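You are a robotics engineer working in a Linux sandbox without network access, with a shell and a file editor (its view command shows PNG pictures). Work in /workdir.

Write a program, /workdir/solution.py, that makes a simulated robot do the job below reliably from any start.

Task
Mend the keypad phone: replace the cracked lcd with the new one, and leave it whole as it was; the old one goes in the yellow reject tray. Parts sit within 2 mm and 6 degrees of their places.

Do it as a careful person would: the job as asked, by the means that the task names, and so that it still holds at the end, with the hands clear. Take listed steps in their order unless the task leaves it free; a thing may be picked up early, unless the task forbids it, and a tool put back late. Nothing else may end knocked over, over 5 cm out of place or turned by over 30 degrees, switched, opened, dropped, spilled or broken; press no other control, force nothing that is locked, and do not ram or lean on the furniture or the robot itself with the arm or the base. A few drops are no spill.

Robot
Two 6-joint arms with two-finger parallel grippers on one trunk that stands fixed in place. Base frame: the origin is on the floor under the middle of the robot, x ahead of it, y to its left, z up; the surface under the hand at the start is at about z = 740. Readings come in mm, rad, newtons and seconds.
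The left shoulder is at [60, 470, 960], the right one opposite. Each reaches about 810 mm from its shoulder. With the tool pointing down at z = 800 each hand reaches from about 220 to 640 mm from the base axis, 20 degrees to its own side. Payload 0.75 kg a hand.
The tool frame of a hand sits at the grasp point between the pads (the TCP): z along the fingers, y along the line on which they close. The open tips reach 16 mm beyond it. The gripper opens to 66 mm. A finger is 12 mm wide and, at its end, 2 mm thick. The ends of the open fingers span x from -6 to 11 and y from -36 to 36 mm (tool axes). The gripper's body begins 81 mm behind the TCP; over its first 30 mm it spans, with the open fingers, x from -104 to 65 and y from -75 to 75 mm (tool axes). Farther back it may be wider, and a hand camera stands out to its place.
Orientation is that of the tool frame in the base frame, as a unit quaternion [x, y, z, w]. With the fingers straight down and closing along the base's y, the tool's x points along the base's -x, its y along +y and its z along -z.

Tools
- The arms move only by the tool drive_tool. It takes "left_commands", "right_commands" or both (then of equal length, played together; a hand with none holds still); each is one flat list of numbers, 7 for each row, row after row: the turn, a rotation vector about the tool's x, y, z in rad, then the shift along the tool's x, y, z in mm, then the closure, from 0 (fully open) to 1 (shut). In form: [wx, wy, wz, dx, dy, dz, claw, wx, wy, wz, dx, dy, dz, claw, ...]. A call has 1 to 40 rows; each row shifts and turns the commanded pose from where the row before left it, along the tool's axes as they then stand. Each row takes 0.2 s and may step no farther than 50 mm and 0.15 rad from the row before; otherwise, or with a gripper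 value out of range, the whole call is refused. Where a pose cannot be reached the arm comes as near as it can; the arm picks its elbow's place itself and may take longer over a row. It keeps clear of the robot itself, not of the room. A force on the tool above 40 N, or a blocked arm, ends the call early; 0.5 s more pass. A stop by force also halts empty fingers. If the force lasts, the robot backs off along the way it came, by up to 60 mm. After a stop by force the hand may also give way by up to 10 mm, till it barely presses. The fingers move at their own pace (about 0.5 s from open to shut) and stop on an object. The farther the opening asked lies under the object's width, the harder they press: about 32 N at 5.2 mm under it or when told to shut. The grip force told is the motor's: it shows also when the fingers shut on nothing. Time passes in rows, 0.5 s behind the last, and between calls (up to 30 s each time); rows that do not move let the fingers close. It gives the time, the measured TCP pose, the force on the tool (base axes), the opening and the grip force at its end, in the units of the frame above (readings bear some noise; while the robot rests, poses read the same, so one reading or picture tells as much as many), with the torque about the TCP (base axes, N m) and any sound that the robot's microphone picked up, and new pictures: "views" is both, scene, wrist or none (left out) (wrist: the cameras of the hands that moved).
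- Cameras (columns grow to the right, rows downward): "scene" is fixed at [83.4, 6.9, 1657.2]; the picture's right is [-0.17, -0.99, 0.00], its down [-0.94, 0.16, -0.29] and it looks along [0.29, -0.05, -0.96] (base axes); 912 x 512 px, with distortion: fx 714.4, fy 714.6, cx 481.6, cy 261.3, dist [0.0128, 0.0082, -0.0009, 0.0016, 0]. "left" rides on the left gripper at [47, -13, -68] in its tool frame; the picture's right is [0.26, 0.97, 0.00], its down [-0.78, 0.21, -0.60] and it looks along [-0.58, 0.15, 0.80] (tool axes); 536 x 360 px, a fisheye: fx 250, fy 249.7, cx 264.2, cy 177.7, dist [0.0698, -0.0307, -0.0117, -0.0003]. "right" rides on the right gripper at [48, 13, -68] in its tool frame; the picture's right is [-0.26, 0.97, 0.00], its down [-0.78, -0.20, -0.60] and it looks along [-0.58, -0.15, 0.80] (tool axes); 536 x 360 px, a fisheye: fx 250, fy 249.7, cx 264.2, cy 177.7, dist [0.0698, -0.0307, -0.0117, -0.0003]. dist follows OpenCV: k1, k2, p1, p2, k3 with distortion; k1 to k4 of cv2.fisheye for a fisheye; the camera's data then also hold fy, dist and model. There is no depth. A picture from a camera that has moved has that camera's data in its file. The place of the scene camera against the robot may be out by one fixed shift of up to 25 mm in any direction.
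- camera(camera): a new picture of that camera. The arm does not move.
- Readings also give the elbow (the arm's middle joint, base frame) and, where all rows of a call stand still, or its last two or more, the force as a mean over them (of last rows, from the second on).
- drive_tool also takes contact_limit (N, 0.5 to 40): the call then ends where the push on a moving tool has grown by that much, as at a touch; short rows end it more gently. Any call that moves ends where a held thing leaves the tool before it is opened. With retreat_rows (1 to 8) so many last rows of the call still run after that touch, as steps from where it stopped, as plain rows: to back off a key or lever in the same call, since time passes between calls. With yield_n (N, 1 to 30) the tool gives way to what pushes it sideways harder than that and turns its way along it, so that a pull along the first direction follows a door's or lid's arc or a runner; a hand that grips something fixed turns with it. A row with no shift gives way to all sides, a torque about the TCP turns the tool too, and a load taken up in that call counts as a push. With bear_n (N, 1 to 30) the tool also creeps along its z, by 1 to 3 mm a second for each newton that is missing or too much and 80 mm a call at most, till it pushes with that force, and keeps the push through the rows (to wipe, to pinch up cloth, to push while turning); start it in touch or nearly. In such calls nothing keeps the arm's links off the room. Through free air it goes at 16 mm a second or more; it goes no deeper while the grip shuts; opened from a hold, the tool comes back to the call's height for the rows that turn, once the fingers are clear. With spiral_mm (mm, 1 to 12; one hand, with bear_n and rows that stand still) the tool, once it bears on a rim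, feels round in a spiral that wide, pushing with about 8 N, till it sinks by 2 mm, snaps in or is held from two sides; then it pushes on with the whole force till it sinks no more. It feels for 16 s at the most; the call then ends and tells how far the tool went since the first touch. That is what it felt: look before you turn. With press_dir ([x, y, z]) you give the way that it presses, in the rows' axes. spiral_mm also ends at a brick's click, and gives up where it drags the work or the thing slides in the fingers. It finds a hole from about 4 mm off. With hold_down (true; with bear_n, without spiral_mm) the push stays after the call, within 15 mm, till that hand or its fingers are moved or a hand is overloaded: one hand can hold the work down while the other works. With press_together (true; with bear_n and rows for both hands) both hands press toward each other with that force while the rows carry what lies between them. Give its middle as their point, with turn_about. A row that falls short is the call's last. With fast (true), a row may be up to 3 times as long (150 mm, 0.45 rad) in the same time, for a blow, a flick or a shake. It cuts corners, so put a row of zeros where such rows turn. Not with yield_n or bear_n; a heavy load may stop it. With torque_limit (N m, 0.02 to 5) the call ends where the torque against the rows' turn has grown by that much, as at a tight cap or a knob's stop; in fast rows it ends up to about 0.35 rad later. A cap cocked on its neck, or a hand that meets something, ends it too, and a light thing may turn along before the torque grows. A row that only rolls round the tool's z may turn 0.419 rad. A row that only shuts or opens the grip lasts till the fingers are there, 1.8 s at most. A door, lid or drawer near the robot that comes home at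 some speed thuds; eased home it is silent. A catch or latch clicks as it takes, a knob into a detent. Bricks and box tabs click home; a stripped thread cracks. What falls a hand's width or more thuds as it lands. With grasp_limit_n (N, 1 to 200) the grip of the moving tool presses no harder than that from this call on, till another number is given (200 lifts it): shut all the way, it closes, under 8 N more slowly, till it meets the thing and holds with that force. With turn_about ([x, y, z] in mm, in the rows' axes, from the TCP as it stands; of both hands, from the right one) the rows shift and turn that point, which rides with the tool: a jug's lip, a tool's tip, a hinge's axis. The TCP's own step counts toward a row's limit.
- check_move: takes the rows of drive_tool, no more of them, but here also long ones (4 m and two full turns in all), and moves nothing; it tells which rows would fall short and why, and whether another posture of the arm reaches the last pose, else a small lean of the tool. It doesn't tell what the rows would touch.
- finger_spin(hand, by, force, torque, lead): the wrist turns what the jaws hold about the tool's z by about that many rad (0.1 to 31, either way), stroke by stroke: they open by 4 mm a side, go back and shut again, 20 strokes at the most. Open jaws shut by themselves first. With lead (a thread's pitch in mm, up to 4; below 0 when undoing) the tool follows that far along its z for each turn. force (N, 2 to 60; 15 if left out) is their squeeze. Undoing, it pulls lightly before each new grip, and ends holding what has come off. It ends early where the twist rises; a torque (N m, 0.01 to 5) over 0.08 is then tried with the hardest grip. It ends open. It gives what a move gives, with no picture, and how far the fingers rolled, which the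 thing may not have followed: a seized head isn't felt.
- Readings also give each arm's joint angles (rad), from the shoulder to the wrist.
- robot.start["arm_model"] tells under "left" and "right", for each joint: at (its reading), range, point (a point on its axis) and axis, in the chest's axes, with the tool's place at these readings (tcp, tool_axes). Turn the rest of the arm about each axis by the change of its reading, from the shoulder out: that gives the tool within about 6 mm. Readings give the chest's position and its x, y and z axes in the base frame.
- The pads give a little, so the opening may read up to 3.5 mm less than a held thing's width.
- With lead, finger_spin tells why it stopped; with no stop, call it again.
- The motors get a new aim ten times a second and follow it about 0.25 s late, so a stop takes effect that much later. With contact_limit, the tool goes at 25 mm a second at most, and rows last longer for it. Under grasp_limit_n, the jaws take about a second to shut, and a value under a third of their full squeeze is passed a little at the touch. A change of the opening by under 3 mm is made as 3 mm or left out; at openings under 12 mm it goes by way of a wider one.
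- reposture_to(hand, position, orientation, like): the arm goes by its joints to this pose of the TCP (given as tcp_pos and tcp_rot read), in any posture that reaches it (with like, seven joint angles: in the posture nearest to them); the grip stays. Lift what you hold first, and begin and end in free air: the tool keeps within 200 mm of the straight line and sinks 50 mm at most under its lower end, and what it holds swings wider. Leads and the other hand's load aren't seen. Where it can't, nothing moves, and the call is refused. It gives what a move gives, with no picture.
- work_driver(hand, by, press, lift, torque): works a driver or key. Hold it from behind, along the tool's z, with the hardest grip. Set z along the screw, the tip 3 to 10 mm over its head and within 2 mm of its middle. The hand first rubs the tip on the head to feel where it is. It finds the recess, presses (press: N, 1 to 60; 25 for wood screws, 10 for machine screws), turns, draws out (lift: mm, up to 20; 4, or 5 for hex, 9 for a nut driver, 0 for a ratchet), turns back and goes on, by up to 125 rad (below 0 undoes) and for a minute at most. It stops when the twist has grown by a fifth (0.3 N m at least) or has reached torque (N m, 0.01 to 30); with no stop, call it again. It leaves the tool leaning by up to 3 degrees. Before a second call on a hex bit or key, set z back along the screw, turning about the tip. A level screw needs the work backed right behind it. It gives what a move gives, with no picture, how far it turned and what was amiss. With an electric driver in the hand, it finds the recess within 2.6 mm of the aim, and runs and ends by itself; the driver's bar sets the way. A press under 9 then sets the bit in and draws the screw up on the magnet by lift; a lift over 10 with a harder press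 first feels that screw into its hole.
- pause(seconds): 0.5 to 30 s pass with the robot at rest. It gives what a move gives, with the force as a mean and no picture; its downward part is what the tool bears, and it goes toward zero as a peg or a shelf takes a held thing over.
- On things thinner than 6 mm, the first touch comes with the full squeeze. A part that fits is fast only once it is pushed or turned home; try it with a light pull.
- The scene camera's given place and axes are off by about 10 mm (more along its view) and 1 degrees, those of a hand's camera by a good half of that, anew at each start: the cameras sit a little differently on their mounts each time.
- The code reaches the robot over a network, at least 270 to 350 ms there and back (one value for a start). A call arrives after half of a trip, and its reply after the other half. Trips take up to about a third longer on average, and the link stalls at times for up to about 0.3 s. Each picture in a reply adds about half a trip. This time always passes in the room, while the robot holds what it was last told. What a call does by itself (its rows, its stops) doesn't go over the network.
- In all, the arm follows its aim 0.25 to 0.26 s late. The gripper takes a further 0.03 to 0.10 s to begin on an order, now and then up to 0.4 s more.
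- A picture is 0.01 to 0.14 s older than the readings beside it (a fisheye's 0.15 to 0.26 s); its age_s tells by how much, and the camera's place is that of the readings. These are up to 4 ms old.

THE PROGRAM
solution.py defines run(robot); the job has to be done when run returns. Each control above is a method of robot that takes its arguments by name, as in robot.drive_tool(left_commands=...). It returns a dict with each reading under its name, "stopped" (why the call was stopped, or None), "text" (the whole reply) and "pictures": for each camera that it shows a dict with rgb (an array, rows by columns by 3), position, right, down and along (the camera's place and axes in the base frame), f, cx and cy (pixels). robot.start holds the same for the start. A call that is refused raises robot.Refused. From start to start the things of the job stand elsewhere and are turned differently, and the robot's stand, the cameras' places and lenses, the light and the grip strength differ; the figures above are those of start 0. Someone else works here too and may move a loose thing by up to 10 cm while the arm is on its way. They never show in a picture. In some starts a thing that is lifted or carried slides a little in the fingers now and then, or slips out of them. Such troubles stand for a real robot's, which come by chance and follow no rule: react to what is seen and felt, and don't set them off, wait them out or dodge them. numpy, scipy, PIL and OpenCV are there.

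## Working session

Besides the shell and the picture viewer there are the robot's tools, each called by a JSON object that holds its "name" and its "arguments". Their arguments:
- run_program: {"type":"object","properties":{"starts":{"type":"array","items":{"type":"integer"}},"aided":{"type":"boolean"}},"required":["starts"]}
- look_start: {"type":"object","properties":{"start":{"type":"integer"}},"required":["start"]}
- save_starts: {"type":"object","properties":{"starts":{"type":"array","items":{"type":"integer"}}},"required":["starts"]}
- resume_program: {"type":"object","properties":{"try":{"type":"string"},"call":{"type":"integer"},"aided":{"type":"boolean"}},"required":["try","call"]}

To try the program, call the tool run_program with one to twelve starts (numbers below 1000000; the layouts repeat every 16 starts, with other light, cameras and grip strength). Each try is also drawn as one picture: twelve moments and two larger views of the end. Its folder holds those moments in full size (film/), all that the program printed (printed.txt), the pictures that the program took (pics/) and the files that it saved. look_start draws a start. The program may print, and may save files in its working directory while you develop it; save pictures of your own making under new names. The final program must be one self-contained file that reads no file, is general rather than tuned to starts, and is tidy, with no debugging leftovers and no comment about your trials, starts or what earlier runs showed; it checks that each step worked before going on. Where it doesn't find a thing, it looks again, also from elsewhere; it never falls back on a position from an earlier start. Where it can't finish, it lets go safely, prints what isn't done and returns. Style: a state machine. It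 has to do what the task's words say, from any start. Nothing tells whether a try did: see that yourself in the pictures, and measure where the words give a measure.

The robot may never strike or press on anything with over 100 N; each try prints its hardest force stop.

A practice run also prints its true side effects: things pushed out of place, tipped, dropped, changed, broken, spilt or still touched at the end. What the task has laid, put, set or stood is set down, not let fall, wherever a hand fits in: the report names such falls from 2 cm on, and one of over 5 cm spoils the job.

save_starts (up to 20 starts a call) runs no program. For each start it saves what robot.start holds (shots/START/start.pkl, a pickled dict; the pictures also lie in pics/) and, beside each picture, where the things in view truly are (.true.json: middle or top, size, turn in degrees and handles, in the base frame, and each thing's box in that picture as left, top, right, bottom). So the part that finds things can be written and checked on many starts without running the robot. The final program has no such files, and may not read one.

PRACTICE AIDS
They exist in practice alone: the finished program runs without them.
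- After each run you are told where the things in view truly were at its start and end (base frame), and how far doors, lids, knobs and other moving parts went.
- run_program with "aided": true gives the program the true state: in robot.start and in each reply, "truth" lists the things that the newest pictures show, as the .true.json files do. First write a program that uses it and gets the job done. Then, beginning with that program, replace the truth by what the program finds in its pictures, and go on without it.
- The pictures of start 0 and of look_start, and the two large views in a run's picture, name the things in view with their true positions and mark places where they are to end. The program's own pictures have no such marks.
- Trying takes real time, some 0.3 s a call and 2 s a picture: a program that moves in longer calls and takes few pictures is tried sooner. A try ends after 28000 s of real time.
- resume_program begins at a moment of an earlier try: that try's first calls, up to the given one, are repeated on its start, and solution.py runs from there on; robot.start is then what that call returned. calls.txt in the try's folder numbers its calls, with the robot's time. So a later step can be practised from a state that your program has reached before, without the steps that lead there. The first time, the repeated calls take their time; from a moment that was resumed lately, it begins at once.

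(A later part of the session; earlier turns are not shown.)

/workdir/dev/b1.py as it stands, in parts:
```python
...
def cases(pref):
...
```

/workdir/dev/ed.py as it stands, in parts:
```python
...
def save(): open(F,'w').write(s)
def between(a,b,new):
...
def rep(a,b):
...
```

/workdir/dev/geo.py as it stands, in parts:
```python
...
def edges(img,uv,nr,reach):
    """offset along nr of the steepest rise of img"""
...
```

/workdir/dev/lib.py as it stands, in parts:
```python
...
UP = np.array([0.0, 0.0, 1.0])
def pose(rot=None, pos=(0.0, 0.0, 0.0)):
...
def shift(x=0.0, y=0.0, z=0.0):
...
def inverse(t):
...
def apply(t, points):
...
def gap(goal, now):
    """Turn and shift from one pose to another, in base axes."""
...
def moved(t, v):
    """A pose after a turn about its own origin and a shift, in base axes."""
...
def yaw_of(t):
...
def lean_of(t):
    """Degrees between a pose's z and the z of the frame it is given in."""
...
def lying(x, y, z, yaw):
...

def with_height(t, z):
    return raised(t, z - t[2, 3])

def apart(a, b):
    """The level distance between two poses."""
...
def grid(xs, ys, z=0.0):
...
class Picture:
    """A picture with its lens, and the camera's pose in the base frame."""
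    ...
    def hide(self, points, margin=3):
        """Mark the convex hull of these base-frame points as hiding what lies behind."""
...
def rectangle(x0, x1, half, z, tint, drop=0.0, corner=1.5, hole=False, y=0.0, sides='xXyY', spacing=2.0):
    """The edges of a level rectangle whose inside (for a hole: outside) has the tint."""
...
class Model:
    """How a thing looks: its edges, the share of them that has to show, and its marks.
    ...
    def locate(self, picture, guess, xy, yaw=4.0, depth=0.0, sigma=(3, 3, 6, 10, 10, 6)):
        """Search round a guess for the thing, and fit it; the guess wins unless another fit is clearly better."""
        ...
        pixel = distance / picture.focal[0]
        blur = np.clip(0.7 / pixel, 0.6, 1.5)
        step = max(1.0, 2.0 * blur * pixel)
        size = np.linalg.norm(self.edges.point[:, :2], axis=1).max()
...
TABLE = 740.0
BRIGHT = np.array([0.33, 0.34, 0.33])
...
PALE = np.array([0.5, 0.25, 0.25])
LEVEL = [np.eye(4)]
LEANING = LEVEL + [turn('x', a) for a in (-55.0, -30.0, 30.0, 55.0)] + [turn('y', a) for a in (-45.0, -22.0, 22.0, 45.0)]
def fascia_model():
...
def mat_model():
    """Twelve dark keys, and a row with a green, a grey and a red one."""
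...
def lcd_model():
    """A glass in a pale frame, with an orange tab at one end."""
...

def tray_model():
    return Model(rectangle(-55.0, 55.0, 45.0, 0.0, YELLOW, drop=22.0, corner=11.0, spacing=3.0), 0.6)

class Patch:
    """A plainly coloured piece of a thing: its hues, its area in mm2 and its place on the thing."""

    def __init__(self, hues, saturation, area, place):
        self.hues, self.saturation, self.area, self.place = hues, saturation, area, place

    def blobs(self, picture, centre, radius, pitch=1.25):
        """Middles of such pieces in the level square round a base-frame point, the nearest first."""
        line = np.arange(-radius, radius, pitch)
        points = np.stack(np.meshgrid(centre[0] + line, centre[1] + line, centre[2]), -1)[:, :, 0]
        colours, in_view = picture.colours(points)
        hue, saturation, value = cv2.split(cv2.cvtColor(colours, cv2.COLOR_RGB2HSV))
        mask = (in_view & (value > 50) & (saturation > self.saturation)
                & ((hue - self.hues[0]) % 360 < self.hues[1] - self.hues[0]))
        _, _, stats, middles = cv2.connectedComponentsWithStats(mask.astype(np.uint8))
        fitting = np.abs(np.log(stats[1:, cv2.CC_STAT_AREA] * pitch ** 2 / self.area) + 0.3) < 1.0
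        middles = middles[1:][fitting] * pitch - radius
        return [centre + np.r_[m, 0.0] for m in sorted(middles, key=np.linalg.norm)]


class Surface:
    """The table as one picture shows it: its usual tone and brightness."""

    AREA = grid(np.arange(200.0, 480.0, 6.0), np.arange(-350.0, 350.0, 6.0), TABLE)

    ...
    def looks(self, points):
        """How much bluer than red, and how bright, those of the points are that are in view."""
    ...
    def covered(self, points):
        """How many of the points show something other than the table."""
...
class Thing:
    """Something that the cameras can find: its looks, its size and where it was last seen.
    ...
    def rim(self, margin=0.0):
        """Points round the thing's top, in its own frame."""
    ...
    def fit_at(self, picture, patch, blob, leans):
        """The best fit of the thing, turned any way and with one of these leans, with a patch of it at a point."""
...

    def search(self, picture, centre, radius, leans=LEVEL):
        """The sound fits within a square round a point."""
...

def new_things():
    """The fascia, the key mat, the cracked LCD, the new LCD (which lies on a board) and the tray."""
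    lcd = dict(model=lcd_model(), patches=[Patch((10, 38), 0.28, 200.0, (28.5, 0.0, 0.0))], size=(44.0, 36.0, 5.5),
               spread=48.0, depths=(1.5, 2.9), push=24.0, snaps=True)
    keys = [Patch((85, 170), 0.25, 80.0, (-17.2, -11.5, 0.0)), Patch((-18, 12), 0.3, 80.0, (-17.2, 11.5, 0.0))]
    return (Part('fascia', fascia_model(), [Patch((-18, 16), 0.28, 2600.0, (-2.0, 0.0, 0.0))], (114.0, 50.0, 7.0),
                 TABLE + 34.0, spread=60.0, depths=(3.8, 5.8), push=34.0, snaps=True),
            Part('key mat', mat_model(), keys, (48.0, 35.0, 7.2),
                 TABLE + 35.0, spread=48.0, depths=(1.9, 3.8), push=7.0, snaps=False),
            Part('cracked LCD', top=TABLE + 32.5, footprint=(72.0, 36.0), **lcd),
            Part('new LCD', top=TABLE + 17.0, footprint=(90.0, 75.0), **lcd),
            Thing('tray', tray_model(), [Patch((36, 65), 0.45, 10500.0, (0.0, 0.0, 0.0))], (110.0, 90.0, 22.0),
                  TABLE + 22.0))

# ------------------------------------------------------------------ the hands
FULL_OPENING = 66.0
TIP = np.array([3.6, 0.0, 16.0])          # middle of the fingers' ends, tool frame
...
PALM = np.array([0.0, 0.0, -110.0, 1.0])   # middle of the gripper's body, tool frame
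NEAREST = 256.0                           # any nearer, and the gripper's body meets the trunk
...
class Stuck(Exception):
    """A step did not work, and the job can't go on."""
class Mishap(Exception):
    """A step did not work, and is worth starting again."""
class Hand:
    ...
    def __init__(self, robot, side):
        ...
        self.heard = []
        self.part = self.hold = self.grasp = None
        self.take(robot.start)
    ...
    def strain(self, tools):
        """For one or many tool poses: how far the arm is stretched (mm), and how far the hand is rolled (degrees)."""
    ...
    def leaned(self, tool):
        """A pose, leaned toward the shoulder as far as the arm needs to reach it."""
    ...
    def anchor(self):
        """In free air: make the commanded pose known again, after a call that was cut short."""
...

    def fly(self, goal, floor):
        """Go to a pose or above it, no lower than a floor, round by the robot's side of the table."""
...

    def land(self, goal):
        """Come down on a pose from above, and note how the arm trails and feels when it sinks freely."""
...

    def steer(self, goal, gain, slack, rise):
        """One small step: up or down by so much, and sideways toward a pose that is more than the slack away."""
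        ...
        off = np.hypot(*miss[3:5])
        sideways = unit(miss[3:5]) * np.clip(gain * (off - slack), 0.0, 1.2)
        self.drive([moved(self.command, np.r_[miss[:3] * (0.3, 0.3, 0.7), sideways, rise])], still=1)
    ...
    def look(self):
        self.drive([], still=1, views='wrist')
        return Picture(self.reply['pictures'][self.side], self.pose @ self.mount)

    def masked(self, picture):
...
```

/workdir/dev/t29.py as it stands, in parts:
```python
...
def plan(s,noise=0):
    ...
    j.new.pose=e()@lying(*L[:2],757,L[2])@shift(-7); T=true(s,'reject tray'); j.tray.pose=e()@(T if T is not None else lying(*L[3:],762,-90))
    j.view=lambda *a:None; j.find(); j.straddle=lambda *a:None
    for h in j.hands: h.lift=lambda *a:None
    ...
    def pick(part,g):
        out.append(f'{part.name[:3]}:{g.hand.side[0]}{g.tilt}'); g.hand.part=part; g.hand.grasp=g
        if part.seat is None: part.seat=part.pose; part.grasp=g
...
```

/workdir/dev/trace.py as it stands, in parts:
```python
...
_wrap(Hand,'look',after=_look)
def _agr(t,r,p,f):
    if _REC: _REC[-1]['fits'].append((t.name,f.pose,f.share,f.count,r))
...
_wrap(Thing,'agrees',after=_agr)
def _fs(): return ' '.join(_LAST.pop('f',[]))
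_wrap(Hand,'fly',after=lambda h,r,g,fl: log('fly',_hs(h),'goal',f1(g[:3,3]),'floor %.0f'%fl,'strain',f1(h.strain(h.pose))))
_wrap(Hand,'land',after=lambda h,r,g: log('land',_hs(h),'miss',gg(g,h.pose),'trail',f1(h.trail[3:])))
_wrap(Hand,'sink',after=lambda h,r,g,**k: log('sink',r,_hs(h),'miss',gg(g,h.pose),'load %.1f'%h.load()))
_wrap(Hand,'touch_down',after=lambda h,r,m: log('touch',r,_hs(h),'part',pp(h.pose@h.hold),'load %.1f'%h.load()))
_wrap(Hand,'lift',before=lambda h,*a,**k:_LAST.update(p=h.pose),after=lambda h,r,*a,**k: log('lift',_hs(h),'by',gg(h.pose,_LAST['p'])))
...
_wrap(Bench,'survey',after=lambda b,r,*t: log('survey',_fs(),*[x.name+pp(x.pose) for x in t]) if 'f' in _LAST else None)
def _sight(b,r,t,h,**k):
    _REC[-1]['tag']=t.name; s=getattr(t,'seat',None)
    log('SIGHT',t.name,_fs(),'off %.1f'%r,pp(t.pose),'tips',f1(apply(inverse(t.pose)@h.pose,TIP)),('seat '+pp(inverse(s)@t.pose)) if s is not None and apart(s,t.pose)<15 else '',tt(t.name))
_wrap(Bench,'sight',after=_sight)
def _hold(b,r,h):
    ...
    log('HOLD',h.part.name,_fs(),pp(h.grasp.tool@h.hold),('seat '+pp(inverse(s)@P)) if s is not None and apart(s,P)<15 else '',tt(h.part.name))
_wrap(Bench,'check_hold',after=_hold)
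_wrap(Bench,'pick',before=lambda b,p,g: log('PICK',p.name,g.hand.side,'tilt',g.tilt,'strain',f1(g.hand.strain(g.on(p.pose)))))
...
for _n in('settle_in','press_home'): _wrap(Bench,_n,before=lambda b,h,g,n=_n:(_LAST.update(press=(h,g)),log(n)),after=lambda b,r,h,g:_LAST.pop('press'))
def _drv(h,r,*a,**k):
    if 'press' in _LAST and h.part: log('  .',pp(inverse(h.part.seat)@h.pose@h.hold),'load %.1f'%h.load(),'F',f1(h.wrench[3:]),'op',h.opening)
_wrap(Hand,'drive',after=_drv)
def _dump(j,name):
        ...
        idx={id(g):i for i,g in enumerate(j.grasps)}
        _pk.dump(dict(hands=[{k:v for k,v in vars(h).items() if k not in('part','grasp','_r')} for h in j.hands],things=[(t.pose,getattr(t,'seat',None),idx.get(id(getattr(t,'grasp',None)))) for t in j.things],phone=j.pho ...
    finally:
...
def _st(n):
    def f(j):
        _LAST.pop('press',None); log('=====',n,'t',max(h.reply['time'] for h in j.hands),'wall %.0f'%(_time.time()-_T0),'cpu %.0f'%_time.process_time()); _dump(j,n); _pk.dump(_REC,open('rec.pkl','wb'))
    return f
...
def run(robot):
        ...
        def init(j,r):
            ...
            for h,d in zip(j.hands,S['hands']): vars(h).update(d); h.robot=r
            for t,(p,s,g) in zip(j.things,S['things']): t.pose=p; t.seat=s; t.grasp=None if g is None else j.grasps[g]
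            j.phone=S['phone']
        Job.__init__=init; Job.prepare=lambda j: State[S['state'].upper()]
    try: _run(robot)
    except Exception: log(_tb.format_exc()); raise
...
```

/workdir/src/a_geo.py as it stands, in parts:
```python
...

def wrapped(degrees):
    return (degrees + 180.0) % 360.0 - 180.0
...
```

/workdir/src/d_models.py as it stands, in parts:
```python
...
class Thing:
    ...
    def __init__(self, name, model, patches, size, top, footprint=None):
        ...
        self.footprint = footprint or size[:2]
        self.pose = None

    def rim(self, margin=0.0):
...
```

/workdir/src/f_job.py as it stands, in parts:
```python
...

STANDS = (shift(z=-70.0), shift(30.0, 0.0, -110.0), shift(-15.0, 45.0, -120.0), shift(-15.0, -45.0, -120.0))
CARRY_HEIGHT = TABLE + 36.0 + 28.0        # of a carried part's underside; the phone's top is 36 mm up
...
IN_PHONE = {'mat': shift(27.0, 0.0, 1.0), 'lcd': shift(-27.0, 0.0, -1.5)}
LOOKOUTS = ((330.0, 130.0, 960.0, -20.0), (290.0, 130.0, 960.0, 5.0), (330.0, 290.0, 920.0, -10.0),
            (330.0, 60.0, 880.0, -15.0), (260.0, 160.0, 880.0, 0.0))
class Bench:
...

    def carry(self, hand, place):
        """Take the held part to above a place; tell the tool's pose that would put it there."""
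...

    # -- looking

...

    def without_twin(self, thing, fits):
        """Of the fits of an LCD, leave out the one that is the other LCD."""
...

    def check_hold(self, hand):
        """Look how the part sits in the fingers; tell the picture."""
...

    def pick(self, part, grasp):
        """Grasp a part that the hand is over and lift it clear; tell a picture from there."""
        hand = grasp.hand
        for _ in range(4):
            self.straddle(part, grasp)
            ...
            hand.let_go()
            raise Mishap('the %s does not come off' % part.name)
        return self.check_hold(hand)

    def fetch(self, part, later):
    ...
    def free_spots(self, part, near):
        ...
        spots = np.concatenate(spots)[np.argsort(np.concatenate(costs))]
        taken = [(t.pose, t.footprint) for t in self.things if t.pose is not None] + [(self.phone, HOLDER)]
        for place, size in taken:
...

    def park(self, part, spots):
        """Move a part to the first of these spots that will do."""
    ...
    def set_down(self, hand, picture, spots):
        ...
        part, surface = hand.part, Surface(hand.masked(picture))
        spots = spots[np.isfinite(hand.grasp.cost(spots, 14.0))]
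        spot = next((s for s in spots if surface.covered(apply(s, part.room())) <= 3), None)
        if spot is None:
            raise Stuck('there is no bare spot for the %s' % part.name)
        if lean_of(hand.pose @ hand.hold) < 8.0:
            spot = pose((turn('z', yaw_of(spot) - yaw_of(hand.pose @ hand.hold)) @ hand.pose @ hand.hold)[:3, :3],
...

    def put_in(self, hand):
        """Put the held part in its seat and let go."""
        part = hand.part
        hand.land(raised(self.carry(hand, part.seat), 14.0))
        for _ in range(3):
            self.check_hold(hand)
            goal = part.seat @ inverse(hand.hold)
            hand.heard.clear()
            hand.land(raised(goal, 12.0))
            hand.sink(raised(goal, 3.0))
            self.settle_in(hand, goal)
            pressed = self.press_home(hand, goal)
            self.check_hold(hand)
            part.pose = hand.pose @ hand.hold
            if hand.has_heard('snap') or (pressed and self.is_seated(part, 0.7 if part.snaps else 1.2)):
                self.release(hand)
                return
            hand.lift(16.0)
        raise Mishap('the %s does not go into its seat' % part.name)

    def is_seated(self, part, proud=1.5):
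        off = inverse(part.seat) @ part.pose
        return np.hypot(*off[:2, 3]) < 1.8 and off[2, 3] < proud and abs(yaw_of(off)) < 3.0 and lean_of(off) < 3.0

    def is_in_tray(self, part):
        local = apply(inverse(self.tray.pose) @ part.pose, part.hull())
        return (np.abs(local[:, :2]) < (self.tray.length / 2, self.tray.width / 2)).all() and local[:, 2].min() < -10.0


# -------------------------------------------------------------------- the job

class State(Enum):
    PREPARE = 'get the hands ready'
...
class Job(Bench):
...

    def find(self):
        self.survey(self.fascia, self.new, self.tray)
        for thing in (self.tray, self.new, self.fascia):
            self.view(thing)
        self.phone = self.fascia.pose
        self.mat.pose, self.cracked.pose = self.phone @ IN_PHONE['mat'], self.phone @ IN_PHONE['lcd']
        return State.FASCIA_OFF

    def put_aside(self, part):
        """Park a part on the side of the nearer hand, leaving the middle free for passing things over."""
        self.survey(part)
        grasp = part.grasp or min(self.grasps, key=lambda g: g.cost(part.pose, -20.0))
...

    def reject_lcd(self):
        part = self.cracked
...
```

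View /workdir/pics/m.png

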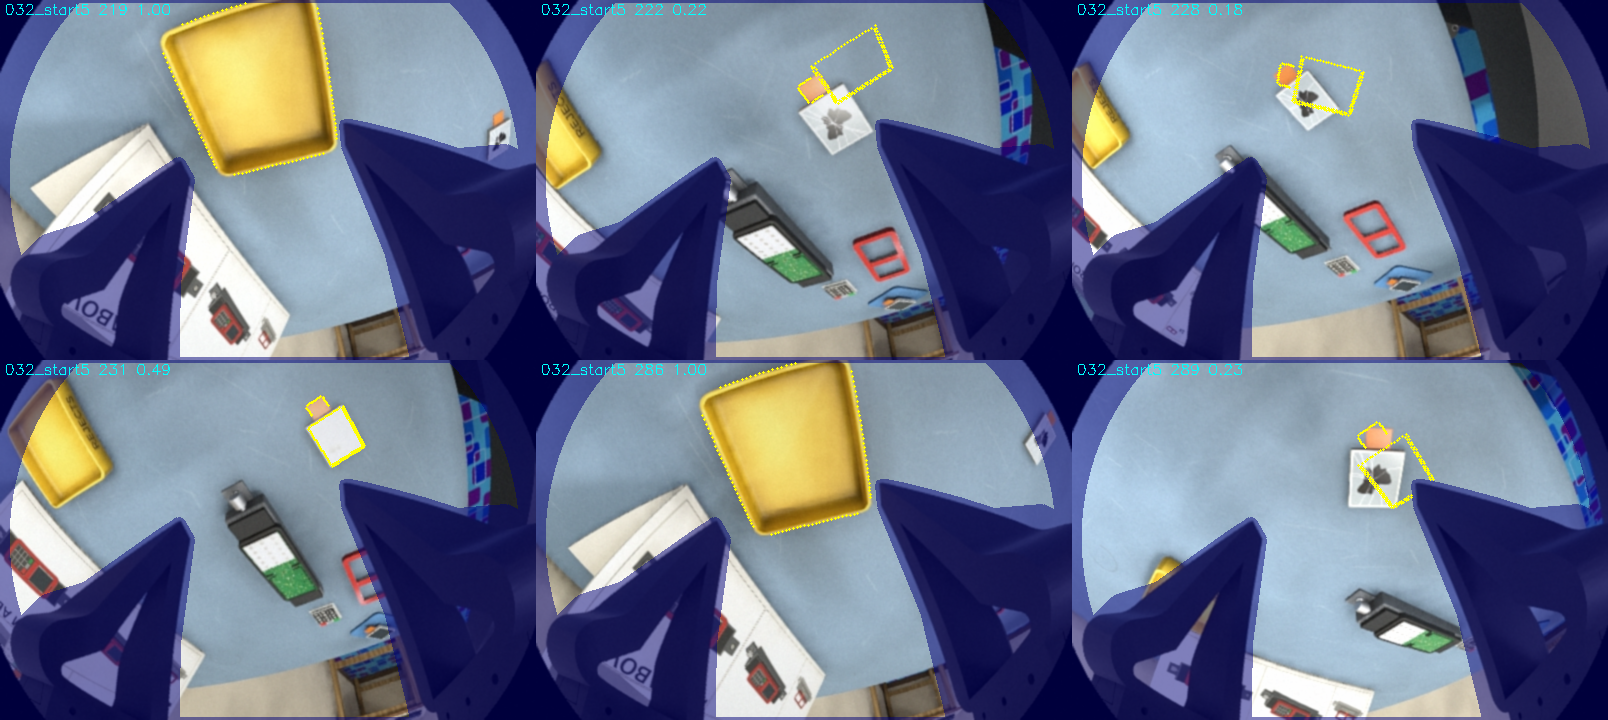

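```bash
cd /workdir && cp -r src src_v5 && python3 - <<'EOF'
exec(open('/workdir/dev/ed.py').read())
load('a_geo.py')
rep('''def with_height(t, z):''','''def levelled(t):
    return lying(*t[:3, 3], yaw_of(t))


def with_height(t, z):''')
save()

load('c_fit.py')
rep("blur = np.clip(0.7 / pixel, 0.6, 1.5)\n","blur = max(np.clip(0.7 / pixel, 0.6, 1.5), xy / 18.0 / pixel)\n")
save()

load('d_models.py')
rep('''def tray_model():''','''def fitted_lcd_model():
    """The LCD in the opened phone, next to the white sheet that lies under the keys."""
    lcd = lcd_model()
    return Model(lcd.edges + rectangle(38.1, 78.2, 19.2, -3.8, BRIGHT, corner=3.0), lcd.least_share, lcd.marks)


def tray_model():''')
between('class Patch:','class Surface:','''class Patch:
    """A plainly coloured piece of a thing: its hues, its area in mm2 and its place on the thing."""

    def __init__(self, hues, saturation, area, place):
        self.hues, self.saturation, self.area, self.place = hues, saturation, area, place

    def shows(self, picture, points):
        """Which of a grid of points have this colour, and which of them are in view."""
        colours, in_view = picture.colours(points)
        hue, saturation, value = cv2.split(cv2.cvtColor(colours, cv2.COLOR_RGB2HSV))
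        return (in_view & (value > 50) & (saturation > self.saturation)
                & ((hue - self.hues[0]) % 360 < self.hues[1] - self.hues[0])), in_view

    def blobs(self, picture, centre, radius, pitch=1.25):
        """Middles of such pieces in the level square round a base-frame point, the nearest first."""
        line = np.arange(-radius, radius, pitch)
        mask = self.shows(picture, (centre + grid(line, line)).reshape(len(line), -1, 3))[0]
        _, _, stats, middles = cv2.connectedComponentsWithStats(mask.astype(np.uint8))
        fitting = np.abs(np.log(stats[1:, cv2.CC_STAT_AREA] * pitch ** 2 / self.area) + 0.3) < 1.0
        middles = middles[1:][fitting] * pitch - radius
        return [centre + np.r_[m, 0.0] for m in sorted(middles, key=np.linalg.norm)]


''')
between('    def search(self','def new_things','''    def search(self, picture, centre, radius, leans, may_be):
        """The sound fits within a square round a point, at places where the thing may be."""
        blobs = [(patch, blob) for patch in self.patches
                 for blob in patch.blobs(picture, np.array(centre, float), radius)[:12] if may_be(shift(*blob))]
        fits = [self.fit_at(picture, patch, blob, leans) for patch, blob in blobs[:12 if leans is LEVEL else 3]]
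        return [fit for fit in fits if fit.sound and may_be(fit.pose)]


class Part(Thing):
    """A part of the phone, which is grasped across its width, between two depths under its top.

    snaps tells whether it clicks home, and push is the most that it is pressed with. home is its
    place in the phone until it is first taken out. seat is the pose that it is to get there, as
    read in the grasp that will put it in, so that the arm's errors cancel.
    """

    def __init__(self, name, model, patches, size, top, spread, depths, push, snaps, home=None, footprint=None):
        super().__init__(name, model, patches, size, top, footprint)
        self.spread, self.depths, self.push, self.snaps, self.home = spread, np.array(depths), push, snaps, home
        self.loose_model = model
        self.seat = self.grasp = None
        self.attempts = 0

    def to_grasp(self):
        """The pose that the hand goes by: that of the part, unless it leans too steeply for a grasp."""
        return self.pose if lean_of(self.pose) < STEEP else levelled(self.pose)

    def foot(self, margin=0.0):
        x, y = self.length / 2 + margin, self.width / 2 + margin
        return grid(np.linspace(-x, x, 13), np.linspace(-y, y, 7), -self.height)

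    def finger_room(self):
        """Points of the table beside the part that the open fingers need."""
        return grid(np.linspace(-12.0, 12.0, 4), np.outer([-1, 1], self.spread / 2 + np.array([4.0, 9.0, 14.0])),
                    -self.height)

    def room(self):
        """Points that cover what the part and the open fingers need of the table."""
        x, y, reach = self.length / 2 + 14.0, self.width / 2 + 6.0, self.spread / 2 + 16.0
        return np.r_[grid(np.linspace(-x, x, 13), np.linspace(-y, y, 7), -self.height),
                     grid([-20.0, -10.0, 0.0, 10.0, 20.0], [-reach, reach], -self.height)]


''')
between('def new_things',None,'''def new_things():
    """The fascia, the key mat, the cracked LCD, the new LCD (which lies on a board) and the tray."""
    lcd = dict(model=lcd_model(), patches=[Patch((10, 38), 0.28, 200.0, (28.5, 0.0, 0.0))], size=(44.0, 36.0, 5.5),
               spread=48.0, depths=(1.3, 2.7), push=24.0, snaps=True)
    keys = [Patch((85, 170), 0.25, 80.0, (-17.2, -11.5, 0.0)), Patch((-18, 12), 0.3, 80.0, (-17.2, 11.5, 0.0))]
    return (Part('fascia', fascia_model(), [Patch((-18, 16), 0.28, 2600.0, (-2.0, 0.0, 0.0))], (114.0, 50.0, 7.0),
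                 TABLE + 34.0, spread=60.0, depths=(3.8, 5.8), push=34.0, snaps=True, home=shift()),
            Part('key mat', mat_model(), keys, (48.0, 35.0, 7.2),
                 TABLE + 35.0, spread=48.0, depths=(1.9, 3.8), push=7.0, snaps=False, home=shift(27.0, 0.0, 1.0)),
            Part('cracked LCD', top=TABLE + 32.5, home=shift(-27.0, 0.0, -1.5), footprint=(72.0, 36.0), **lcd),
            Part('new LCD', top=TABLE + 17.0, footprint=(90.0, 75.0), **lcd),
            Thing('tray', tray_model(), [Patch((36, 65), 0.45, 10500.0, (0.0, 0.0, 0.0))], (110.0, 90.0, 22.0),
                  TABLE + 22.0))
''')
rep("LEVEL = [np.eye(4)]","STEEP = 22.0\nLEVEL = [np.eye(4)]")
save()

load('e_hand.py')
between('    def fly(self','    def land(self','''    def fly(self, goal, floor, lane=np.inf):
        """Go to a pose or above it, no lower than a floor. The way across lies at the nearer end's x, or at a lane's."""
        start, end = (self.leaned(with_height(t, max(t[2, 3], floor))) for t in (self.pose, goal))
        way = [start] if self.pose[2, 3] < floor - 5.0 else []
        if apart(start, end) > 60.0 or np.linalg.norm(gap(end, start)[:3]) > 1.0:
            lane = max(min(start[0, 3], end[0, 3], lane), NEAREST + 20.0)
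            first, last = (shift(x=lane - t[0, 3]) @ t for t in (start, end))
            middle = moved(first, gap(last, first) / 2)
            if abs((self.strain(first)[1] + self.strain(last)[1]) / 2 - self.strain(middle)[1]) > 90.0:
                middle = moved(middle, np.r_[np.pi * UP, 0.0, 0.0, 0.0])
            way += [self.leaned(t) for t in (first, middle, last)]
        self.travel(*way, end)

''')
rep('''    def steer(self, goal, gain, slack, rise):''','''    def steer(self, goal, gain, slack, rise, stride=1.2):''')
rep("np.clip(gain * (off - slack), 0.0, 1.2)","np.clip(gain * (off - slack), 0.0, stride)")
rep('''        return Picture(self.reply['pictures'][self.side], self.pose @ self.mount)
''','''        self.picture = Picture(self.reply['pictures'][self.side], self.pose @ self.mount)
        return self.picture
''')
rep("self.part = self.hold = self.grasp = None","self.part = self.hold = self.grasp = self.picture = None")
save()
EOF
cat src/[a-e]_*.py > dev/lib.py && cd dev && cat > z5.py <<'EOF'
# false alarms of the finger-room test on recorded views of parts on the table; yellow ring test
from b1 import *
for run,r in cases('03[012]'):
    if not r['fits'] or r['part'] or r['tag']=='tray': continue
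    th=TH[r['tag']]; old=max(r['fits'],key=lambda f:f[3])
    if not old[4]: continue
    T=old[1]; tips=apply(inverse(T)@r['pose'],TIP); p=getpic(r)
    if r['tag']=='cracked LCD' and T[2,3]<760:
        y,v=TH['tray'].patches[0].shows(p,apply(T,th.rim(5.0)-(0,0,5.5))[None])
        if y.sum(): print('   ring',run,r['n'],y.sum(),v.sum())
    if T[2,3]>752 or tips[2]<50: continue
    S=Surface(p); pts=apply(T,th.finger_room()); tone,light=S.looks(pts)
    print(run,r['n'],r['tag'],'cov',S.covered(pts),'of',len(tone),'dtone',f1(100*np.percentile(tone-S.tone,[0,100])),'light',f1(np.percentile(light/S.light,[0,100])),'lean %.0f'%lean_of(T))
EOF
python3 z5.py
```

```text
030_start3 46 fascia cov 0 of 24 dtone [-0.9 0.6] light [0.7 0.8] lean 3
030_start3 49 fascia cov 0 of 24 dtone [-1.2 0.2] light [0.7 0.8] lean 3
   ring 031_start0 189 22 30
031_start0 244 key mat cov 0 of 24 dtone [0.2 0.8] light [0.9 1.0] lean 2
031_start0 280 fascia cov 0 of 24 dtone [-0.3 0.5] light [0.7 1.0] lean 1
   ring 031_start12 188 25 30
031_start12 374 key mat cov 0 of 24 dtone [-0.6 0.4] light [0.9 1.1] lean 3
031_start12 424 fascia cov 0 of 24 dtone [-0.8 0.6] light [0.8 1.0] lean 2
   ring 031_start13 157 27 30
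031_start13 213 key mat cov 0 of 24 dtone [-0.1 0.9] light [0.9 1.1] lean 1
031_start13 248 fascia cov 0 of 24 dtone [-0.7 0.6] light [0.8 1.1] lean 1
   ring 031_start3 141 25 30
031_start3 205 key mat cov 0 of 24 dtone [-0.6 1.2] light [0.7 0.9] lean 3
031_start3 243 fascia cov 0 of 24 dtone [-0.8 0.6] light [0.7 0.9] lean 3
032_start1 148 cracked LCD cov 0 of 24 dtone [-0.6 1.6] light [0.8 1.0] lean 0
   ring 032_start1 182 27 30
032_start1 226 key mat cov 0 of 24 dtone [-0.5 0.1] light [0.8 0.9] lean 2
032_start1 272 fascia cov 0 of 24 dtone [-0.4 0.8] light [0.8 1.0] lean 1
032_start1 294 fascia cov 0 of 24 dtone [-1.0 0.3] light [0.8 1.0] lean 1
032_start1 297 fascia cov 0 of 24 dtone [-0.4 0.8] light [0.7 1.0] lean 1
032_start2 55 fascia cov 0 of 24 dtone [-0.8 0.6] light [0.6 0.9] lean 3
032_start2 58 fascia cov 0 of 24 dtone [-0.8 0.9] light [0.8 1.0] lean 3
032_start2 201 cracked LCD cov 16 of 24 dtone [-39.7 -0.4] light [0.3 1.7] lean 3
032_start2 204 cracked LCD cov 17 of 24 dtone [-27.6 -0.5] light [0.2 1.7] lean 1
032_start2 217 cracked LCD cov 17 of 24 dtone [-24.3 -0.6] light [0.3 1.7] lean 1
032_start2 230 cracked LCD cov 17 of 24 dtone [-24.4 -0.6] light [0.2 1.7] lean 1
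032_start2 243 cracked LCD cov 17 of 24 dtone [-25.5 -0.4] light [0.3 1.7] lean 1
032_start2 256 cracked LCD cov 17 of 24 dtone [-24.8 -0.5] light [0.3 1.7] lean 1
   ring 032_start4 148 22 30
032_start4 238 new LCD cov 0 of 24 dtone [0.2 1.4] light [0.8 0.9] lean 3
032_start4 323 new LCD cov 0 of 24 dtone [0.3 1.5] light [0.8 0.9] lean 3
032_start4 401 new LCD cov 0 of 24 dtone [0.3 1.6] light [0.8 0.9] lean 3
032_start4 493 new LCD cov 0 of 24 dtone [0.3 1.5] light [0.8 0.9] lean 4
032_start4 574 new LCD cov 0 of 24 dtone [0.4 1.5] light [0.8 0.9] lean 3
032_start4 667 new LCD cov 0 of 24 dtone [0.3 1.6] light [0.8 0.9] lean 4
032_start5 192 cracked LCD cov 0 of 24 dtone [-0.4 0.9] light [0.9 1.0] lean 1
032_start5 263 cracked LCD cov 0 of 24 dtone [-0.2 1.1] light [0.9 1.0] lean 2
032_start5 266 cracked LCD cov 0 of 24 dtone [-0.3 1.3] light [0.9 1.0] lean 1
032_start5 332 cracked LCD cov 0 of 24 dtone [-0.4 0.8] light [0.9 1.1] lean 4
032_start5 335 cracked LCD cov 0 of 24 dtone [-1.1 0.4] light [0.8 1.0] lean 2
   ring 032_start5 363 27 30
032_start5 427 key mat cov 0 of 24 dtone [-0.2 0.5] light [0.8 1.0] lean 3
032_start5 477 fascia cov 0 of 24 dtone [-0.9 0.1] light [0.8 1.0] lean 2
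032_start5 499 fascia cov 0 of 24 dtone [-0.2 0.6] light [0.8 1.0] lean 0
032_start5 502 fascia cov 0 of 24 dtone [-0.5 0.5] light [0.7 1.0] lean 1
   ring 032_start6 159 22 30
032_start6 208 key mat cov 0 of 24 dtone [-0.6 0.9] light [0.8 0.9] lean 1
032_start6 252 fascia cov 0 of 24 dtone [-0.8 0.3] light [0.8 1.0] lean 1
   ring 032_start7 161 22 30
032_start7 161 cracked LCD cov 24 of 24 dtone [-46.1 -34.8] light [0.7 1.1] lean 5
032_start7 209 key mat cov 0 of 24 dtone [-1.2 0.2] light [0.7 0.9] lean 3
032_start7 246 fascia cov 0 of 24 dtone [-0.3 0.7] light [0.7 1.0] lean 3
```

```bash
cd /workdir && python3 - <<'EOF'
exec(open('/workdir/dev/ed.py').read())
load('f_job.py')
between('STANDS =','LOOKOUTS =','''STANDS = (shift(z=-70.0), shift(50.0, 0.0, -120.0), shift(25.0, 0.0, -50.0), shift(-15.0, 45.0, -120.0),
          shift(-15.0, -45.0, -120.0))    # tool poses for looking at a thing, from the pose that grasps it
CLOSE, ROUGH, WIDE = (4.0, 3.0, 2.0), (9.0, 8.0, 8.0), (25.0, 10.0, 8.0)   # doubt in mm, degrees and mm of depth
CARRY_HEIGHT = TABLE + 36.0 + 28.0        # of a carried part's underside; the phone's top is 36 mm up
HOLDER = (200.0, 56.0)
''')
between('    def carry(self','    # -- looking','''    def obstacles(self, part):
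        """Pose, footprint and height of everything known but the part."""
        return [(self.phone, HOLDER, self.fascia.top - TABLE)] + [
            (t.pose, t.footprint, np.clip(t.pose[2, 3] - TABLE, t.height, 22.0))
            for t in self.things if t is not part and t.pose is not None and apart(t.pose, self.phone) > 40.0]

    def carry(self, hand, place):
        """Take the held part to above a place, over as few things as may be; tell the tool's pose there."""
        part, start, end = hand.part, hand.pose[:3, 3], place[:3, 3]

        def passed_over(lane):
            corners = [start, (lane, *start[1:]), (lane, *end[1:]), end]
            legs = [np.linspace(a, b, 2 + int(np.linalg.norm(np.subtract(a, b)) / 4.0))
                    for a, b in zip(corners, corners[1:])]
            return sum(0.5 + sum(height * within(np.vstack(legs), at, size, part.width / 2 + 12.0)
                                 for at, size, height in self.obstacles(part)))

        goal = place @ inverse(hand.hold)
        lanes = min(start[0], end[0]) - np.arange(0.0, 100.0, 10.0)
        lane = min(np.maximum(lanes, NEAREST + 20.0), key=passed_over)
        hand.fly(goal, goal[2, 3] + CARRY_HEIGHT - apply(place, part.hull())[:, 2].min(), lane)
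        return goal

''')
between('    def without_twin','    def check_hold','''    def candidates(self, thing, picture, centre, radius, leans=LEVEL):
        """The fits of a thing round a point, leaving out its pictures on the leaflet, and for an LCD the other one."""
        surface, ring = Surface(picture), thing.rim(max(12.0, 45.0 - thing.width / 2))
        known = [t for t in (self.phone, thing.pose) if t is not None]
        fits = thing.search(picture, centre, radius, leans, lambda place: (
            any(apart(place, t) < 60.0 for t in known) or not surface.is_paper(apply(levelled(place), ring))))
        for twin in self.things:
            if fits and twin is not thing and twin.patches is thing.patches and twin.pose is not None:
                nearest = min(fits, key=lambda fit: apart(fit.pose, twin.pose)).pose
                if apart(nearest, twin.pose) < min(70.0, np.inf if thing.pose is None else apart(nearest, thing.pose)):
                    return [fit for fit in fits if apart(fit.pose, nearest) > 20.0]
        return fits

    def survey(self, *things):
        """Find roughly where those of the things are whose place is not known."""
        missing = [thing for thing in things if thing.pose is None]
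        for picture in self.overviews() if missing else ():
            for thing in missing:
                fits = self.candidates(thing, picture, (420.0, 0.0, thing.top), 450.0)
                if not fits and self.phone is not None:
                    fits = self.candidates(thing, picture, (*self.phone[:2, 3], thing.top), 200.0, LEANING)
                if fits:
                    seen, eye = max(fits, key=lambda fit: fit.merit).pose, picture.camera[:3, 3]
                    ray = seen[:3, 3] - eye
                    thing.pose = lying(*(eye + ray * (thing.top - eye[2]) / ray[2]), yaw_of(seen))
            missing = [thing for thing in missing if thing.pose is None]
            if not missing:
                return
        if missing:
            raise Mishap('the %s was not found' % missing[0].name)

    def sight(self, thing, hand, doubt=CLOSE):
        """Look at a thing and put its pose right; tell how far off it was (infinite if it does not show)."""
        picture, before = hand.masked(hand.look()), thing.pose
        best = thing.model.locate(picture, before, *doubt)
        for leans, enough in ((LEVEL, 0.0 if doubt is CLOSE else 0.9), (LEANING, 0.0 if doubt is CLOSE else 0.7)):
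            if not best.sound or best.share < enough:
                for fit in self.candidates(thing, picture, before[:3, 3], 150.0, leans):
                    if abs(fit.pose[2, 3] - TABLE - 20.0) < 40.0 and (not best.sound or fit.merit > 1.1 * best.merit):
                        best = fit
        if not best.sound:
            return np.inf
        thing.pose = best.pose
        if thing is self.tray and abs(wrapped(yaw_of(thing.pose) - yaw_of(before))) > 90.0:
            thing.pose = thing.pose @ turn('z', 180.0)
        return np.abs(apply(thing.pose, thing.hull()) - apply(before, thing.hull())).max()

    def view(self, thing, grasp=None):
        """Bring an empty hand over a thing and find it well, if need be from other stands; tell the hand."""
        self.survey(thing)
        grasp = grasp or min(self.grasps, key=lambda g: g.cost(levelled(thing.pose), -60.0))
        hand, stand = grasp.hand, 0
        self.make_way(hand)
        for _ in range(9):
            goal = hand.leaned(grasp.on(levelled(thing.pose)) @ STANDS[stand])
            goal = raised(shift(x=max(NEAREST - (goal @ PALM)[0], 0.0)) @ goal, max(TABLE + 62.0 - goal[2, 3], 0.0))
            hand.fly(raised(goal, 20.0), CARRY_HEIGHT + 30.0)
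            if hand.opening < FULL_OPENING - 4.0:
                hand.set_opening(FULL_OPENING)
            hand.land(goal)
            off = self.sight(thing, hand, ROUGH)
            if off < 20.0 or (np.isfinite(off) and np.isinf(grasp.cost(levelled(thing.pose), -20.0))):
                return hand
            stand += int(np.isinf(off))
            if stand == len(STANDS):
                break
        thing.pose = None if thing.home is None or self.phone is None else self.phone @ thing.home
        raise Mishap('the %s is not where it was' % thing.name)

    def approach(self, part, later):
        """View a part with the grasp that is handiest there and later on; tell it, or None if none will do."""
        self.survey(part)
        for margin in (4.0, 4.0, -20.0, 0.0):
            grasp = min(self.grasps, key=lambda g: g.cost(part.to_grasp(), margin) + later(g))
            if np.isfinite(grasp.cost(part.to_grasp(), margin) + later(grasp)):
                self.view(part, grasp)
                if np.isfinite(grasp.cost(part.to_grasp(), 0.0)):
                    return grasp
        return None

''')
rep('''    def pick(self, part, grasp):
        """Grasp a part that the hand is over and lift it clear; tell a picture from there."""
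        hand = grasp.hand
''','''    def lies_badly(self, part, picture):
        """Whether a loose part leans steeply on something, or lies where the fingers don't get at its sides."""
        if part.home is not None or part.attempts > 4:
            return False
        on_table = part.pose[2, 3] < TABLE + part.height + 6.0
        return (lean_of(part.pose) > STEEP or (part.attempts >= 3 and (on_table or lean_of(part.pose) > 8.0))
                or (on_table and Surface(picture).covered(apply(part.pose, part.finger_room())) > 2))

    def draw_clear(self, part, grasp):
        """Put the shut fingers on a part, and draw it over the table to where it lies flat and free."""
        hand, start = grasp.hand, with_height(levelled(part.pose), TABLE + part.height)
        surface = Surface(hand.picture)
        hand.picture.hide(apply(part.pose, np.r_[part.hull(), part.model.edges.point[::4]]))

        def in_the_way(step):
            end = shift(*step) @ start
            return (sum(surface.covered(apply(start, part.foot()) + share * step) for share in (0.2, 0.4, 0.7, 1.0))
                    + 4 * surface.covered(apply(end, part.finger_room())) + grasp.cost(end, 0.0) / 4
                    + 0.1 * np.linalg.norm(step) - 40.0 * unit(step) @ part.pose[:3, 2])

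        step = min((apply(turn('z', angle), (length, 0.0, 0.0))
                    for angle in range(0, 360, 15) for length in (25.0, 40.0, 60.0, 85.0)), key=in_the_way)
        touch = grasp.on(levelled(part.pose))
        hand.set_opening(0.0)
        hand.land(raised(touch, 22.0))
        hand.sink(raised(touch, 4.0))
        hand.touch_down(14.0)
        goal = shift(*step) @ touch
        for _ in range(40):
            if apart(goal, hand.pose) < 3.0 or hand.pose[2, 3] < grasp.on(start, 12.0)[2, 3]:
                break
            load = hand.load()
            hand.steer(goal, 1.0, 0.0, np.clip(0.4 * (load - 7.0), -2.5, 1.0), 4.0 if load > 3.0 else 1.0)
        part.pose = with_height(levelled(hand.pose @ inverse(grasp.tool)), TABLE + part.height)
        hand.lift(25.0)

    def pick(self, part, grasp):
        """Grasp a part that the hand is over and lift it clear; tell a picture from there."""
        hand = grasp.hand
        part.attempts += 1
        if self.lies_badly(part, hand.picture):
            self.draw_clear(part, grasp)
            raise Mishap('the %s lay badly and had to be drawn clear' % part.name)
''')
rep('''            raise Mishap('the %s does not come off' % part.name)
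''','''            raise Mishap('the %s does not come off' % part.name)
        part.home, part.model, part.attempts = None, part.loose_model, 0
''')
between("        taken = [(t.pose","    def park(",'''        for place, size, _ in self.obstacles(None):
            room = part.room() @ spots[:, :3, :3].transpose(0, 2, 1) + spots[:, None, :3, 3]
            spots = spots[~within(room, place, size, 9.0).any(1)]
        return spots

''')
between("        spots = spots[np.isfinite(hand.grasp.cost(spots, 14.0))]\n        spot = next","        if lean_of(hand.pose @ hand.hold) < 8.0",'''        spots = spots[np.isfinite(hand.grasp.cost(spots, 14.0))]
        if not len(spots):
            raise Stuck('there is no free spot for the %s' % part.name)
        spot = min(spots[:400], key=lambda s: max(surface.covered(apply(s, part.room())), 3))
''')
between('    def put_in(self','# -------------------------------------------------------------------- the job','''    def put_in(self, hand):
        """Put the held part in its seat; let go if it went home, and tell whether it did."""
        part = hand.part
        hand.land(raised(self.carry(hand, part.seat), 14.0))
        for _ in range(3):
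            self.check_hold(hand)
            goal = part.seat @ inverse(hand.hold)
            hand.heard.clear()
            hand.land(raised(goal, 12.0))
            hand.sink(raised(goal, 3.0))
            self.settle_in(hand, goal)
            pressed = self.press_home(hand, goal)
            self.check_hold(hand)
            part.pose = hand.pose @ hand.hold
            if hand.has_heard('snap') or (pressed and part.is_seated(-0.3 if part.snaps else 1.2)):
                self.release(hand)
                return True
            hand.lift(16.0)
            if pressed and part.is_seated():
                part.depths -= 0.4        # the fingers, and not the part, have borne on the phone
                break
        return False

    def lies_in_tray(self, part, picture):
        """Whether the tray shows all round a part."""
        yellow, in_view = self.tray.patches[0].shows(picture, apply(part.pose, part.rim(5.0))[None])
        return yellow.sum() > 0.7 * max(in_view.sum(), 10) and part.pose[2, 3] < self.tray.pose[2, 3]


''')
between('    def find(self','    def put_aside','''    def find(self):
        self.survey(self.fascia, self.new, self.tray)
        for thing in (self.tray, self.new, self.fascia):
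            self.view(thing)
        self.phone = self.fascia.pose
        for part in (self.mat, self.cracked):
            part.pose = self.phone @ part.home
        self.cracked.model = fitted_lcd_model()
        return State.FASCIA_OFF

''')
between('    def reject_lcd',None,'''    def carry_to_tray(self, hand):
        """Take the held part over the tray, wherever that is by now; tell the tool's pose that sets it down there."""
        for _ in range(4):
            places = self.tray_places()
            costs = hand.grasp.cost(places, -40.0)
            if np.isinf(costs.min()):
                break
            goal = self.carry(hand, hand.leaned(places[costs.argmin()] @ inverse(hand.hold)) @ hand.hold)
            off = self.sight(self.tray, hand, WIDE)
            if np.isinf(off):
                hand.travel(hand.leaned(raised(hand.pose, 90.0)))
                if np.isinf(self.sight(self.tray, hand, WIDE)):
                    self.tray.pose = None
                    break
            elif off < 8.0:
                return goal
        raise Mishap('the tray is not where it was')

    def reject_lcd(self):
        part = self.cracked
        self.survey(part, self.tray)
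        if apart(part.pose, self.tray.pose) < 75.0 and self.lies_in_tray(part, self.view(part).picture):
            return State.FIT_LCD
        places = self.tray_places()
        hand = self.fetch(part, lambda g: g.cost(places, -20.0).min())
        self.lower(hand, self.carry_to_tray(hand))
        if not self.lies_in_tray(part, hand.picture):
            raise Mishap('the cracked LCD is not in the tray')
        return State.FIT_LCD

    def fit(self, part):
        """Put a part into the phone; tell whether it went home. If not, it is laid on the table."""
        if not self.put_in(self.fetch(part, lambda g: 0.0 if g is part.grasp else np.inf)):
            print('The %s did not go home.' % part.name)
            self.recover()
            return False
        if not part.is_seated():
            raise Mishap('the %s does not lie in its seat' % part.name)
        return True

    def fit_lcd(self):
        return State.FIT_MAT if self.fit(self.new) else State.FIT_LCD

    def fit_mat(self):
        return State.FIT_FASCIA if self.fit(self.mat) else State.FIT_MAT

    def fit_fascia(self):
        return State.DONE if self.fit(self.fascia) else State.FIT_MAT

    def recover(self):
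        """Get the hands free of what they touch, and set down what they hold."""
        for hand in self.hands:
            if hand.adrift:
                hand.anchor()
            if hand.pose[2, 3] < CARRY_HEIGHT + 10.0:
                hand.lift(25.0)
            if hand.part:
                hand.part.pose = None
                self.set_down(hand, hand.look(), self.free_spots(hand.part, hand.pose))

    def withdraw(self):
        """Leave nothing in the hands, and take them clear."""
        for hand in self.hands:
            hand.calls = 0
        for _ in range(4):
            with suppress(Mishap, Stuck, self.robot.Refused):
                self.recover()
                break
        for hand in self.hands:
            with suppress(Mishap, Stuck, self.robot.Refused):
                if hand.part and hand.touch_down(120.0):
                    hand.let_go()
                self.rest(hand)


def run(robot):
    job, state, visits, shaken = Job(robot), State.PREPARE, Counter(), False
    while state is not State.DONE and visits[state] < MOST_VISITS:
        visits[state] += 1
        try:
            if shaken:
                job.recover()
                shaken = False
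            state = getattr(job, state.name.lower())()
        except (Mishap, robot.Refused) as mishap:
            print('While trying to %s: %s.' % (state.value, mishap))
            shaken = True
        except Stuck as stuck:
            print('Cannot %s: %s.' % (state.value, stuck))
            break
    job.withdraw()
    steps = list(State)
    left = [step.value for step in steps[steps.index(state):-1]]
    print('Not done: %s.' % '; '.join(left) if left else 'The phone is mended.')
''')
rep("class State(Enum):","MOST_VISITS = 12\n\n\nclass State(Enum):")
save()

load('a_geo.py')
rep('''def wrapped(''','''def within(points, place, size, margin):
    """Which of the points lie over a rectangle of this size, widened by a margin, at this place."""
    return (np.abs(apply(inverse(levelled(place)), points)[..., :2]) < np.array(size) / 2 + margin).all(-1)


def wrapped(''')
save()
load('d_models.py')
rep("        self.pose = None\n","        self.pose = self.home = None\n")
rep('''    def foot(self, margin=0.0):
        x, y = self.length / 2 + margin, self.width / 2 + margin
''','''    def is_seated(self, proud=1.5):
        off = inverse(self.seat) @ self.pose
        return np.hypot(*off[:2, 3]) < 1.8 and off[2, 3] < proud and abs(yaw_of(off)) < 3.0 and lean_of(off) < 3.0

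    def foot(self):
        x, y = self.length / 2, self.width / 2
''')
save()

s=open('/workdir/dev/trace.py').read()
i=s.index('def _agr('); j=s.index('def _fs()')
s=s[:i]+'''_MN={}
def _loc(m,f,*a,**k):
    if _LAST.get('deep'): return
    _fit(m,f)
def _fit(m,f):
    if _REC: _REC[-1]['fits'].append((_LAST.get('name','?'),f.pose,f.share,f.count,f.sound))
    _LAST.setdefault('f',[]).append('%.2f/%d%s'%(f.share,f.merit,'' if f.sound else 'x'))
_wrap(Model,'locate',after=_loc)
_wrap(Thing,'fit_at',before=lambda t,*a:_LAST.update(deep=1,name=t.name),after=lambda t,f,p,pa,b,le:(_LAST.pop('deep'),_LAST.setdefault('f',[]).append('S' if le is LEVEL else 'L'),_fit(None,f)))
'''+s[j:]
s=s.replace("after=lambda h,r,g,fl: log('fly',_hs(h),'goal',f1(g[:3,3]),'floor %.0f'%fl,","after=lambda h,r,g,fl,lane=np.inf: log('fly',_hs(h),'goal',f1(g[:3,3]),'floor %.0f lane %.0f'%(fl,lane),")
s=s.replace("def _sight(b,r,t,h,**k):","def _sight(b,r,t,h,*a):").replace("_wrap(Bench,'sight',after=_sight)","_wrap(Bench,'sight',before=lambda b,t,*a:_LAST.update(name=t.name),after=_sight)")
s=s.replace("_wrap(Bench,'check_hold',after=_hold)","_wrap(Bench,'check_hold',before=lambda b,h:_LAST.update(name=h.part.name),after=_hold)\n_wrap(Bench,'draw_clear',before=lambda b,p,g:(log('DRAG',p.name,pp(p.pose)),_LAST.update(drag=1)),after=lambda b,r,p,g:_LAST.pop('drag'))")
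s=s.replace("def _drv(h,r,*a,**k):\n","def _drv(h,r,*a,**k):\n    if 'drag' in _LAST: log('  ,',_hs(h),'load %.1f'%h.load())\n")
s=s.replace("_LAST.pop('press',None);","_LAST.pop('press',None); _LAST.pop('drag',None); _LAST.pop('deep',None);")
s=s.replace("'touch',r,_hs(h),'part',pp(h.pose@h.hold),","'touch',r,_hs(h),'part',pp(h.pose@h.hold) if h.part else '',")
s=s.replace("if k not in('part','grasp','_r')","if k not in('part','grasp','_r','picture')")
s=s.replace("getattr(t,'grasp',None)))) for t in j.things]","getattr(t,'grasp',None))),t.home) for t in j.things]").replace("for t,(p,s,g) in zip(j.things,S['things']): t.pose=p;","for t,(p,s,g,ho) in zip(j.things,S['things']): t.pose=p; t.home=ho;").replace("            j.phone=S['phone']\n","            j.phone=S['phone']\n            if j.cracked.home is not None: j.cracked.model=fitted_lcd_model()\n")
open('/workdir/dev/trace.py','w').write(s)
EOF
./mk.sh && cd dev && sed -i 's/j.view=lambda \*a:None/j.view=lambda *a:j.hands[0]/; s/g.hand.part=part; g.hand.grasp=g/g.hand.part=part; g.hand.grasp=g; part.home=None/' t29.py && time python3 t29.py
```

```text
0 [376.0 30.0] fas:l0 ->(304,190,-90)#453 key:l0 ->(368,280,-90)#128 cra:r-16 new:l0 key:l0 fas:l0 | noisy stuck 0
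1 [376.0 80.0] fas:l0 ->(352,260,-90)#203 key:l0 ->(272,290,-90)#75 cra:l-12 new:l0 key:l0 fas:l0 | noisy stuck 0
2 [376.0 -20.0] fas:r0 ->(288,-140,-90)#68 key:r0 ->(368,-180,-90)#80 cra:r0 new:l0 key:r0 fas:r0 | noisy stuck 0
3 [376.0 130.0] fas:l0 ->(288,190,-90)#129 key:l0 ->(296,80,-90)#169 cra:l-24 new:l0 key:l0 fas:l0 | noisy stuck 0
4 [426.0 -20.0] fas:r-4 ->(298,-190,-90)#469 key:r0 ->(346,-80,-90)#326 cra:r-12 new:l-8 key:r0 fas:r-4 | noisy stuck 0
5 [426.0 80.0] fas:l0 ->(338,190,-90)#594 key:l0 ->(418,230,-90)#379 cra:l0 ->(338,0,-90)#319 cra:r-4 new:l0 key:l0 fas:l0 | noisy stuck 0
6 [376.0 30.0] fas:l0 ->(272,150,-90)#49 key:l0 ->(296,40,-90)#69 cra:r-16 new:l0 key:l0 fas:l0 | noisy stuck 0
7 [426.0 30.0] fas:l0 ->(330,110,-90)#363 key:l-8 ->(426,190,-90)#191 cra:r-24 new:l0 key:l-8 fas:l0 | noisy stuck 0
8 [376.0 30.0] fas:l0 ->(288,30,-90)#37 key:l0 ->(304,260,-90)#109 cra:r-16 new:l0 key:l0 fas:l0 | noisy stuck 0
9 [376.0 80.0] fas:l0 ->(288,130,-90)#36 key:l0 ->(296,20,-90)#44 cra:l-20 new:l0 key:l0 fas:l0 | noisy stuck 0
10 [476.0 80.0] fas:l0 ->(388,190,-90)#1645 key:l-8 ->(468,230,-90)#1225 cra:l-24 new:l0 key:l-8 fas:l0 | noisy stuck 0
11 [426.0 -20.0] fas:r-4 ->(330,-190,-90)#627 key:r0 ->(346,-80,-90)#347 cra:r-12 new:l-8 key:r0 fas:r-4 | noisy stuck 0
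12 [426.0 -70.0] fas:r0 ->(354,-200,-90)#1142 key:r0 ->(274,-190,-90)#598 cra:l-24 new:l-20 key:r0 fas:r0 | noisy stuck 0
13 [376.0 -70.0] fas:r0 ->(280,-110,-90)#56 key:r0 ->(296,0,-90)#50 cra:r0 new:l-12 key:r0 fas:r0 | noisy stuck 0
14 [376.0 -20.0] fas:r0 ->(304,-190,-90)#458 key:r0 ->(296,-80,-90)#122 cra:r-12 new:l0 key:r0 fas:r0 | noisy stuck 0
15 [426.0 -70.0] fas:r0 ->(338,-120,-90)#210 key:r0 ->(274,-250,-90)#48 cra:r0 new:r-12 key:r0 fas:r0 | noisy stuck 0
real	0m37.645s
user	0m31.207s
sys	0m1.885s
```

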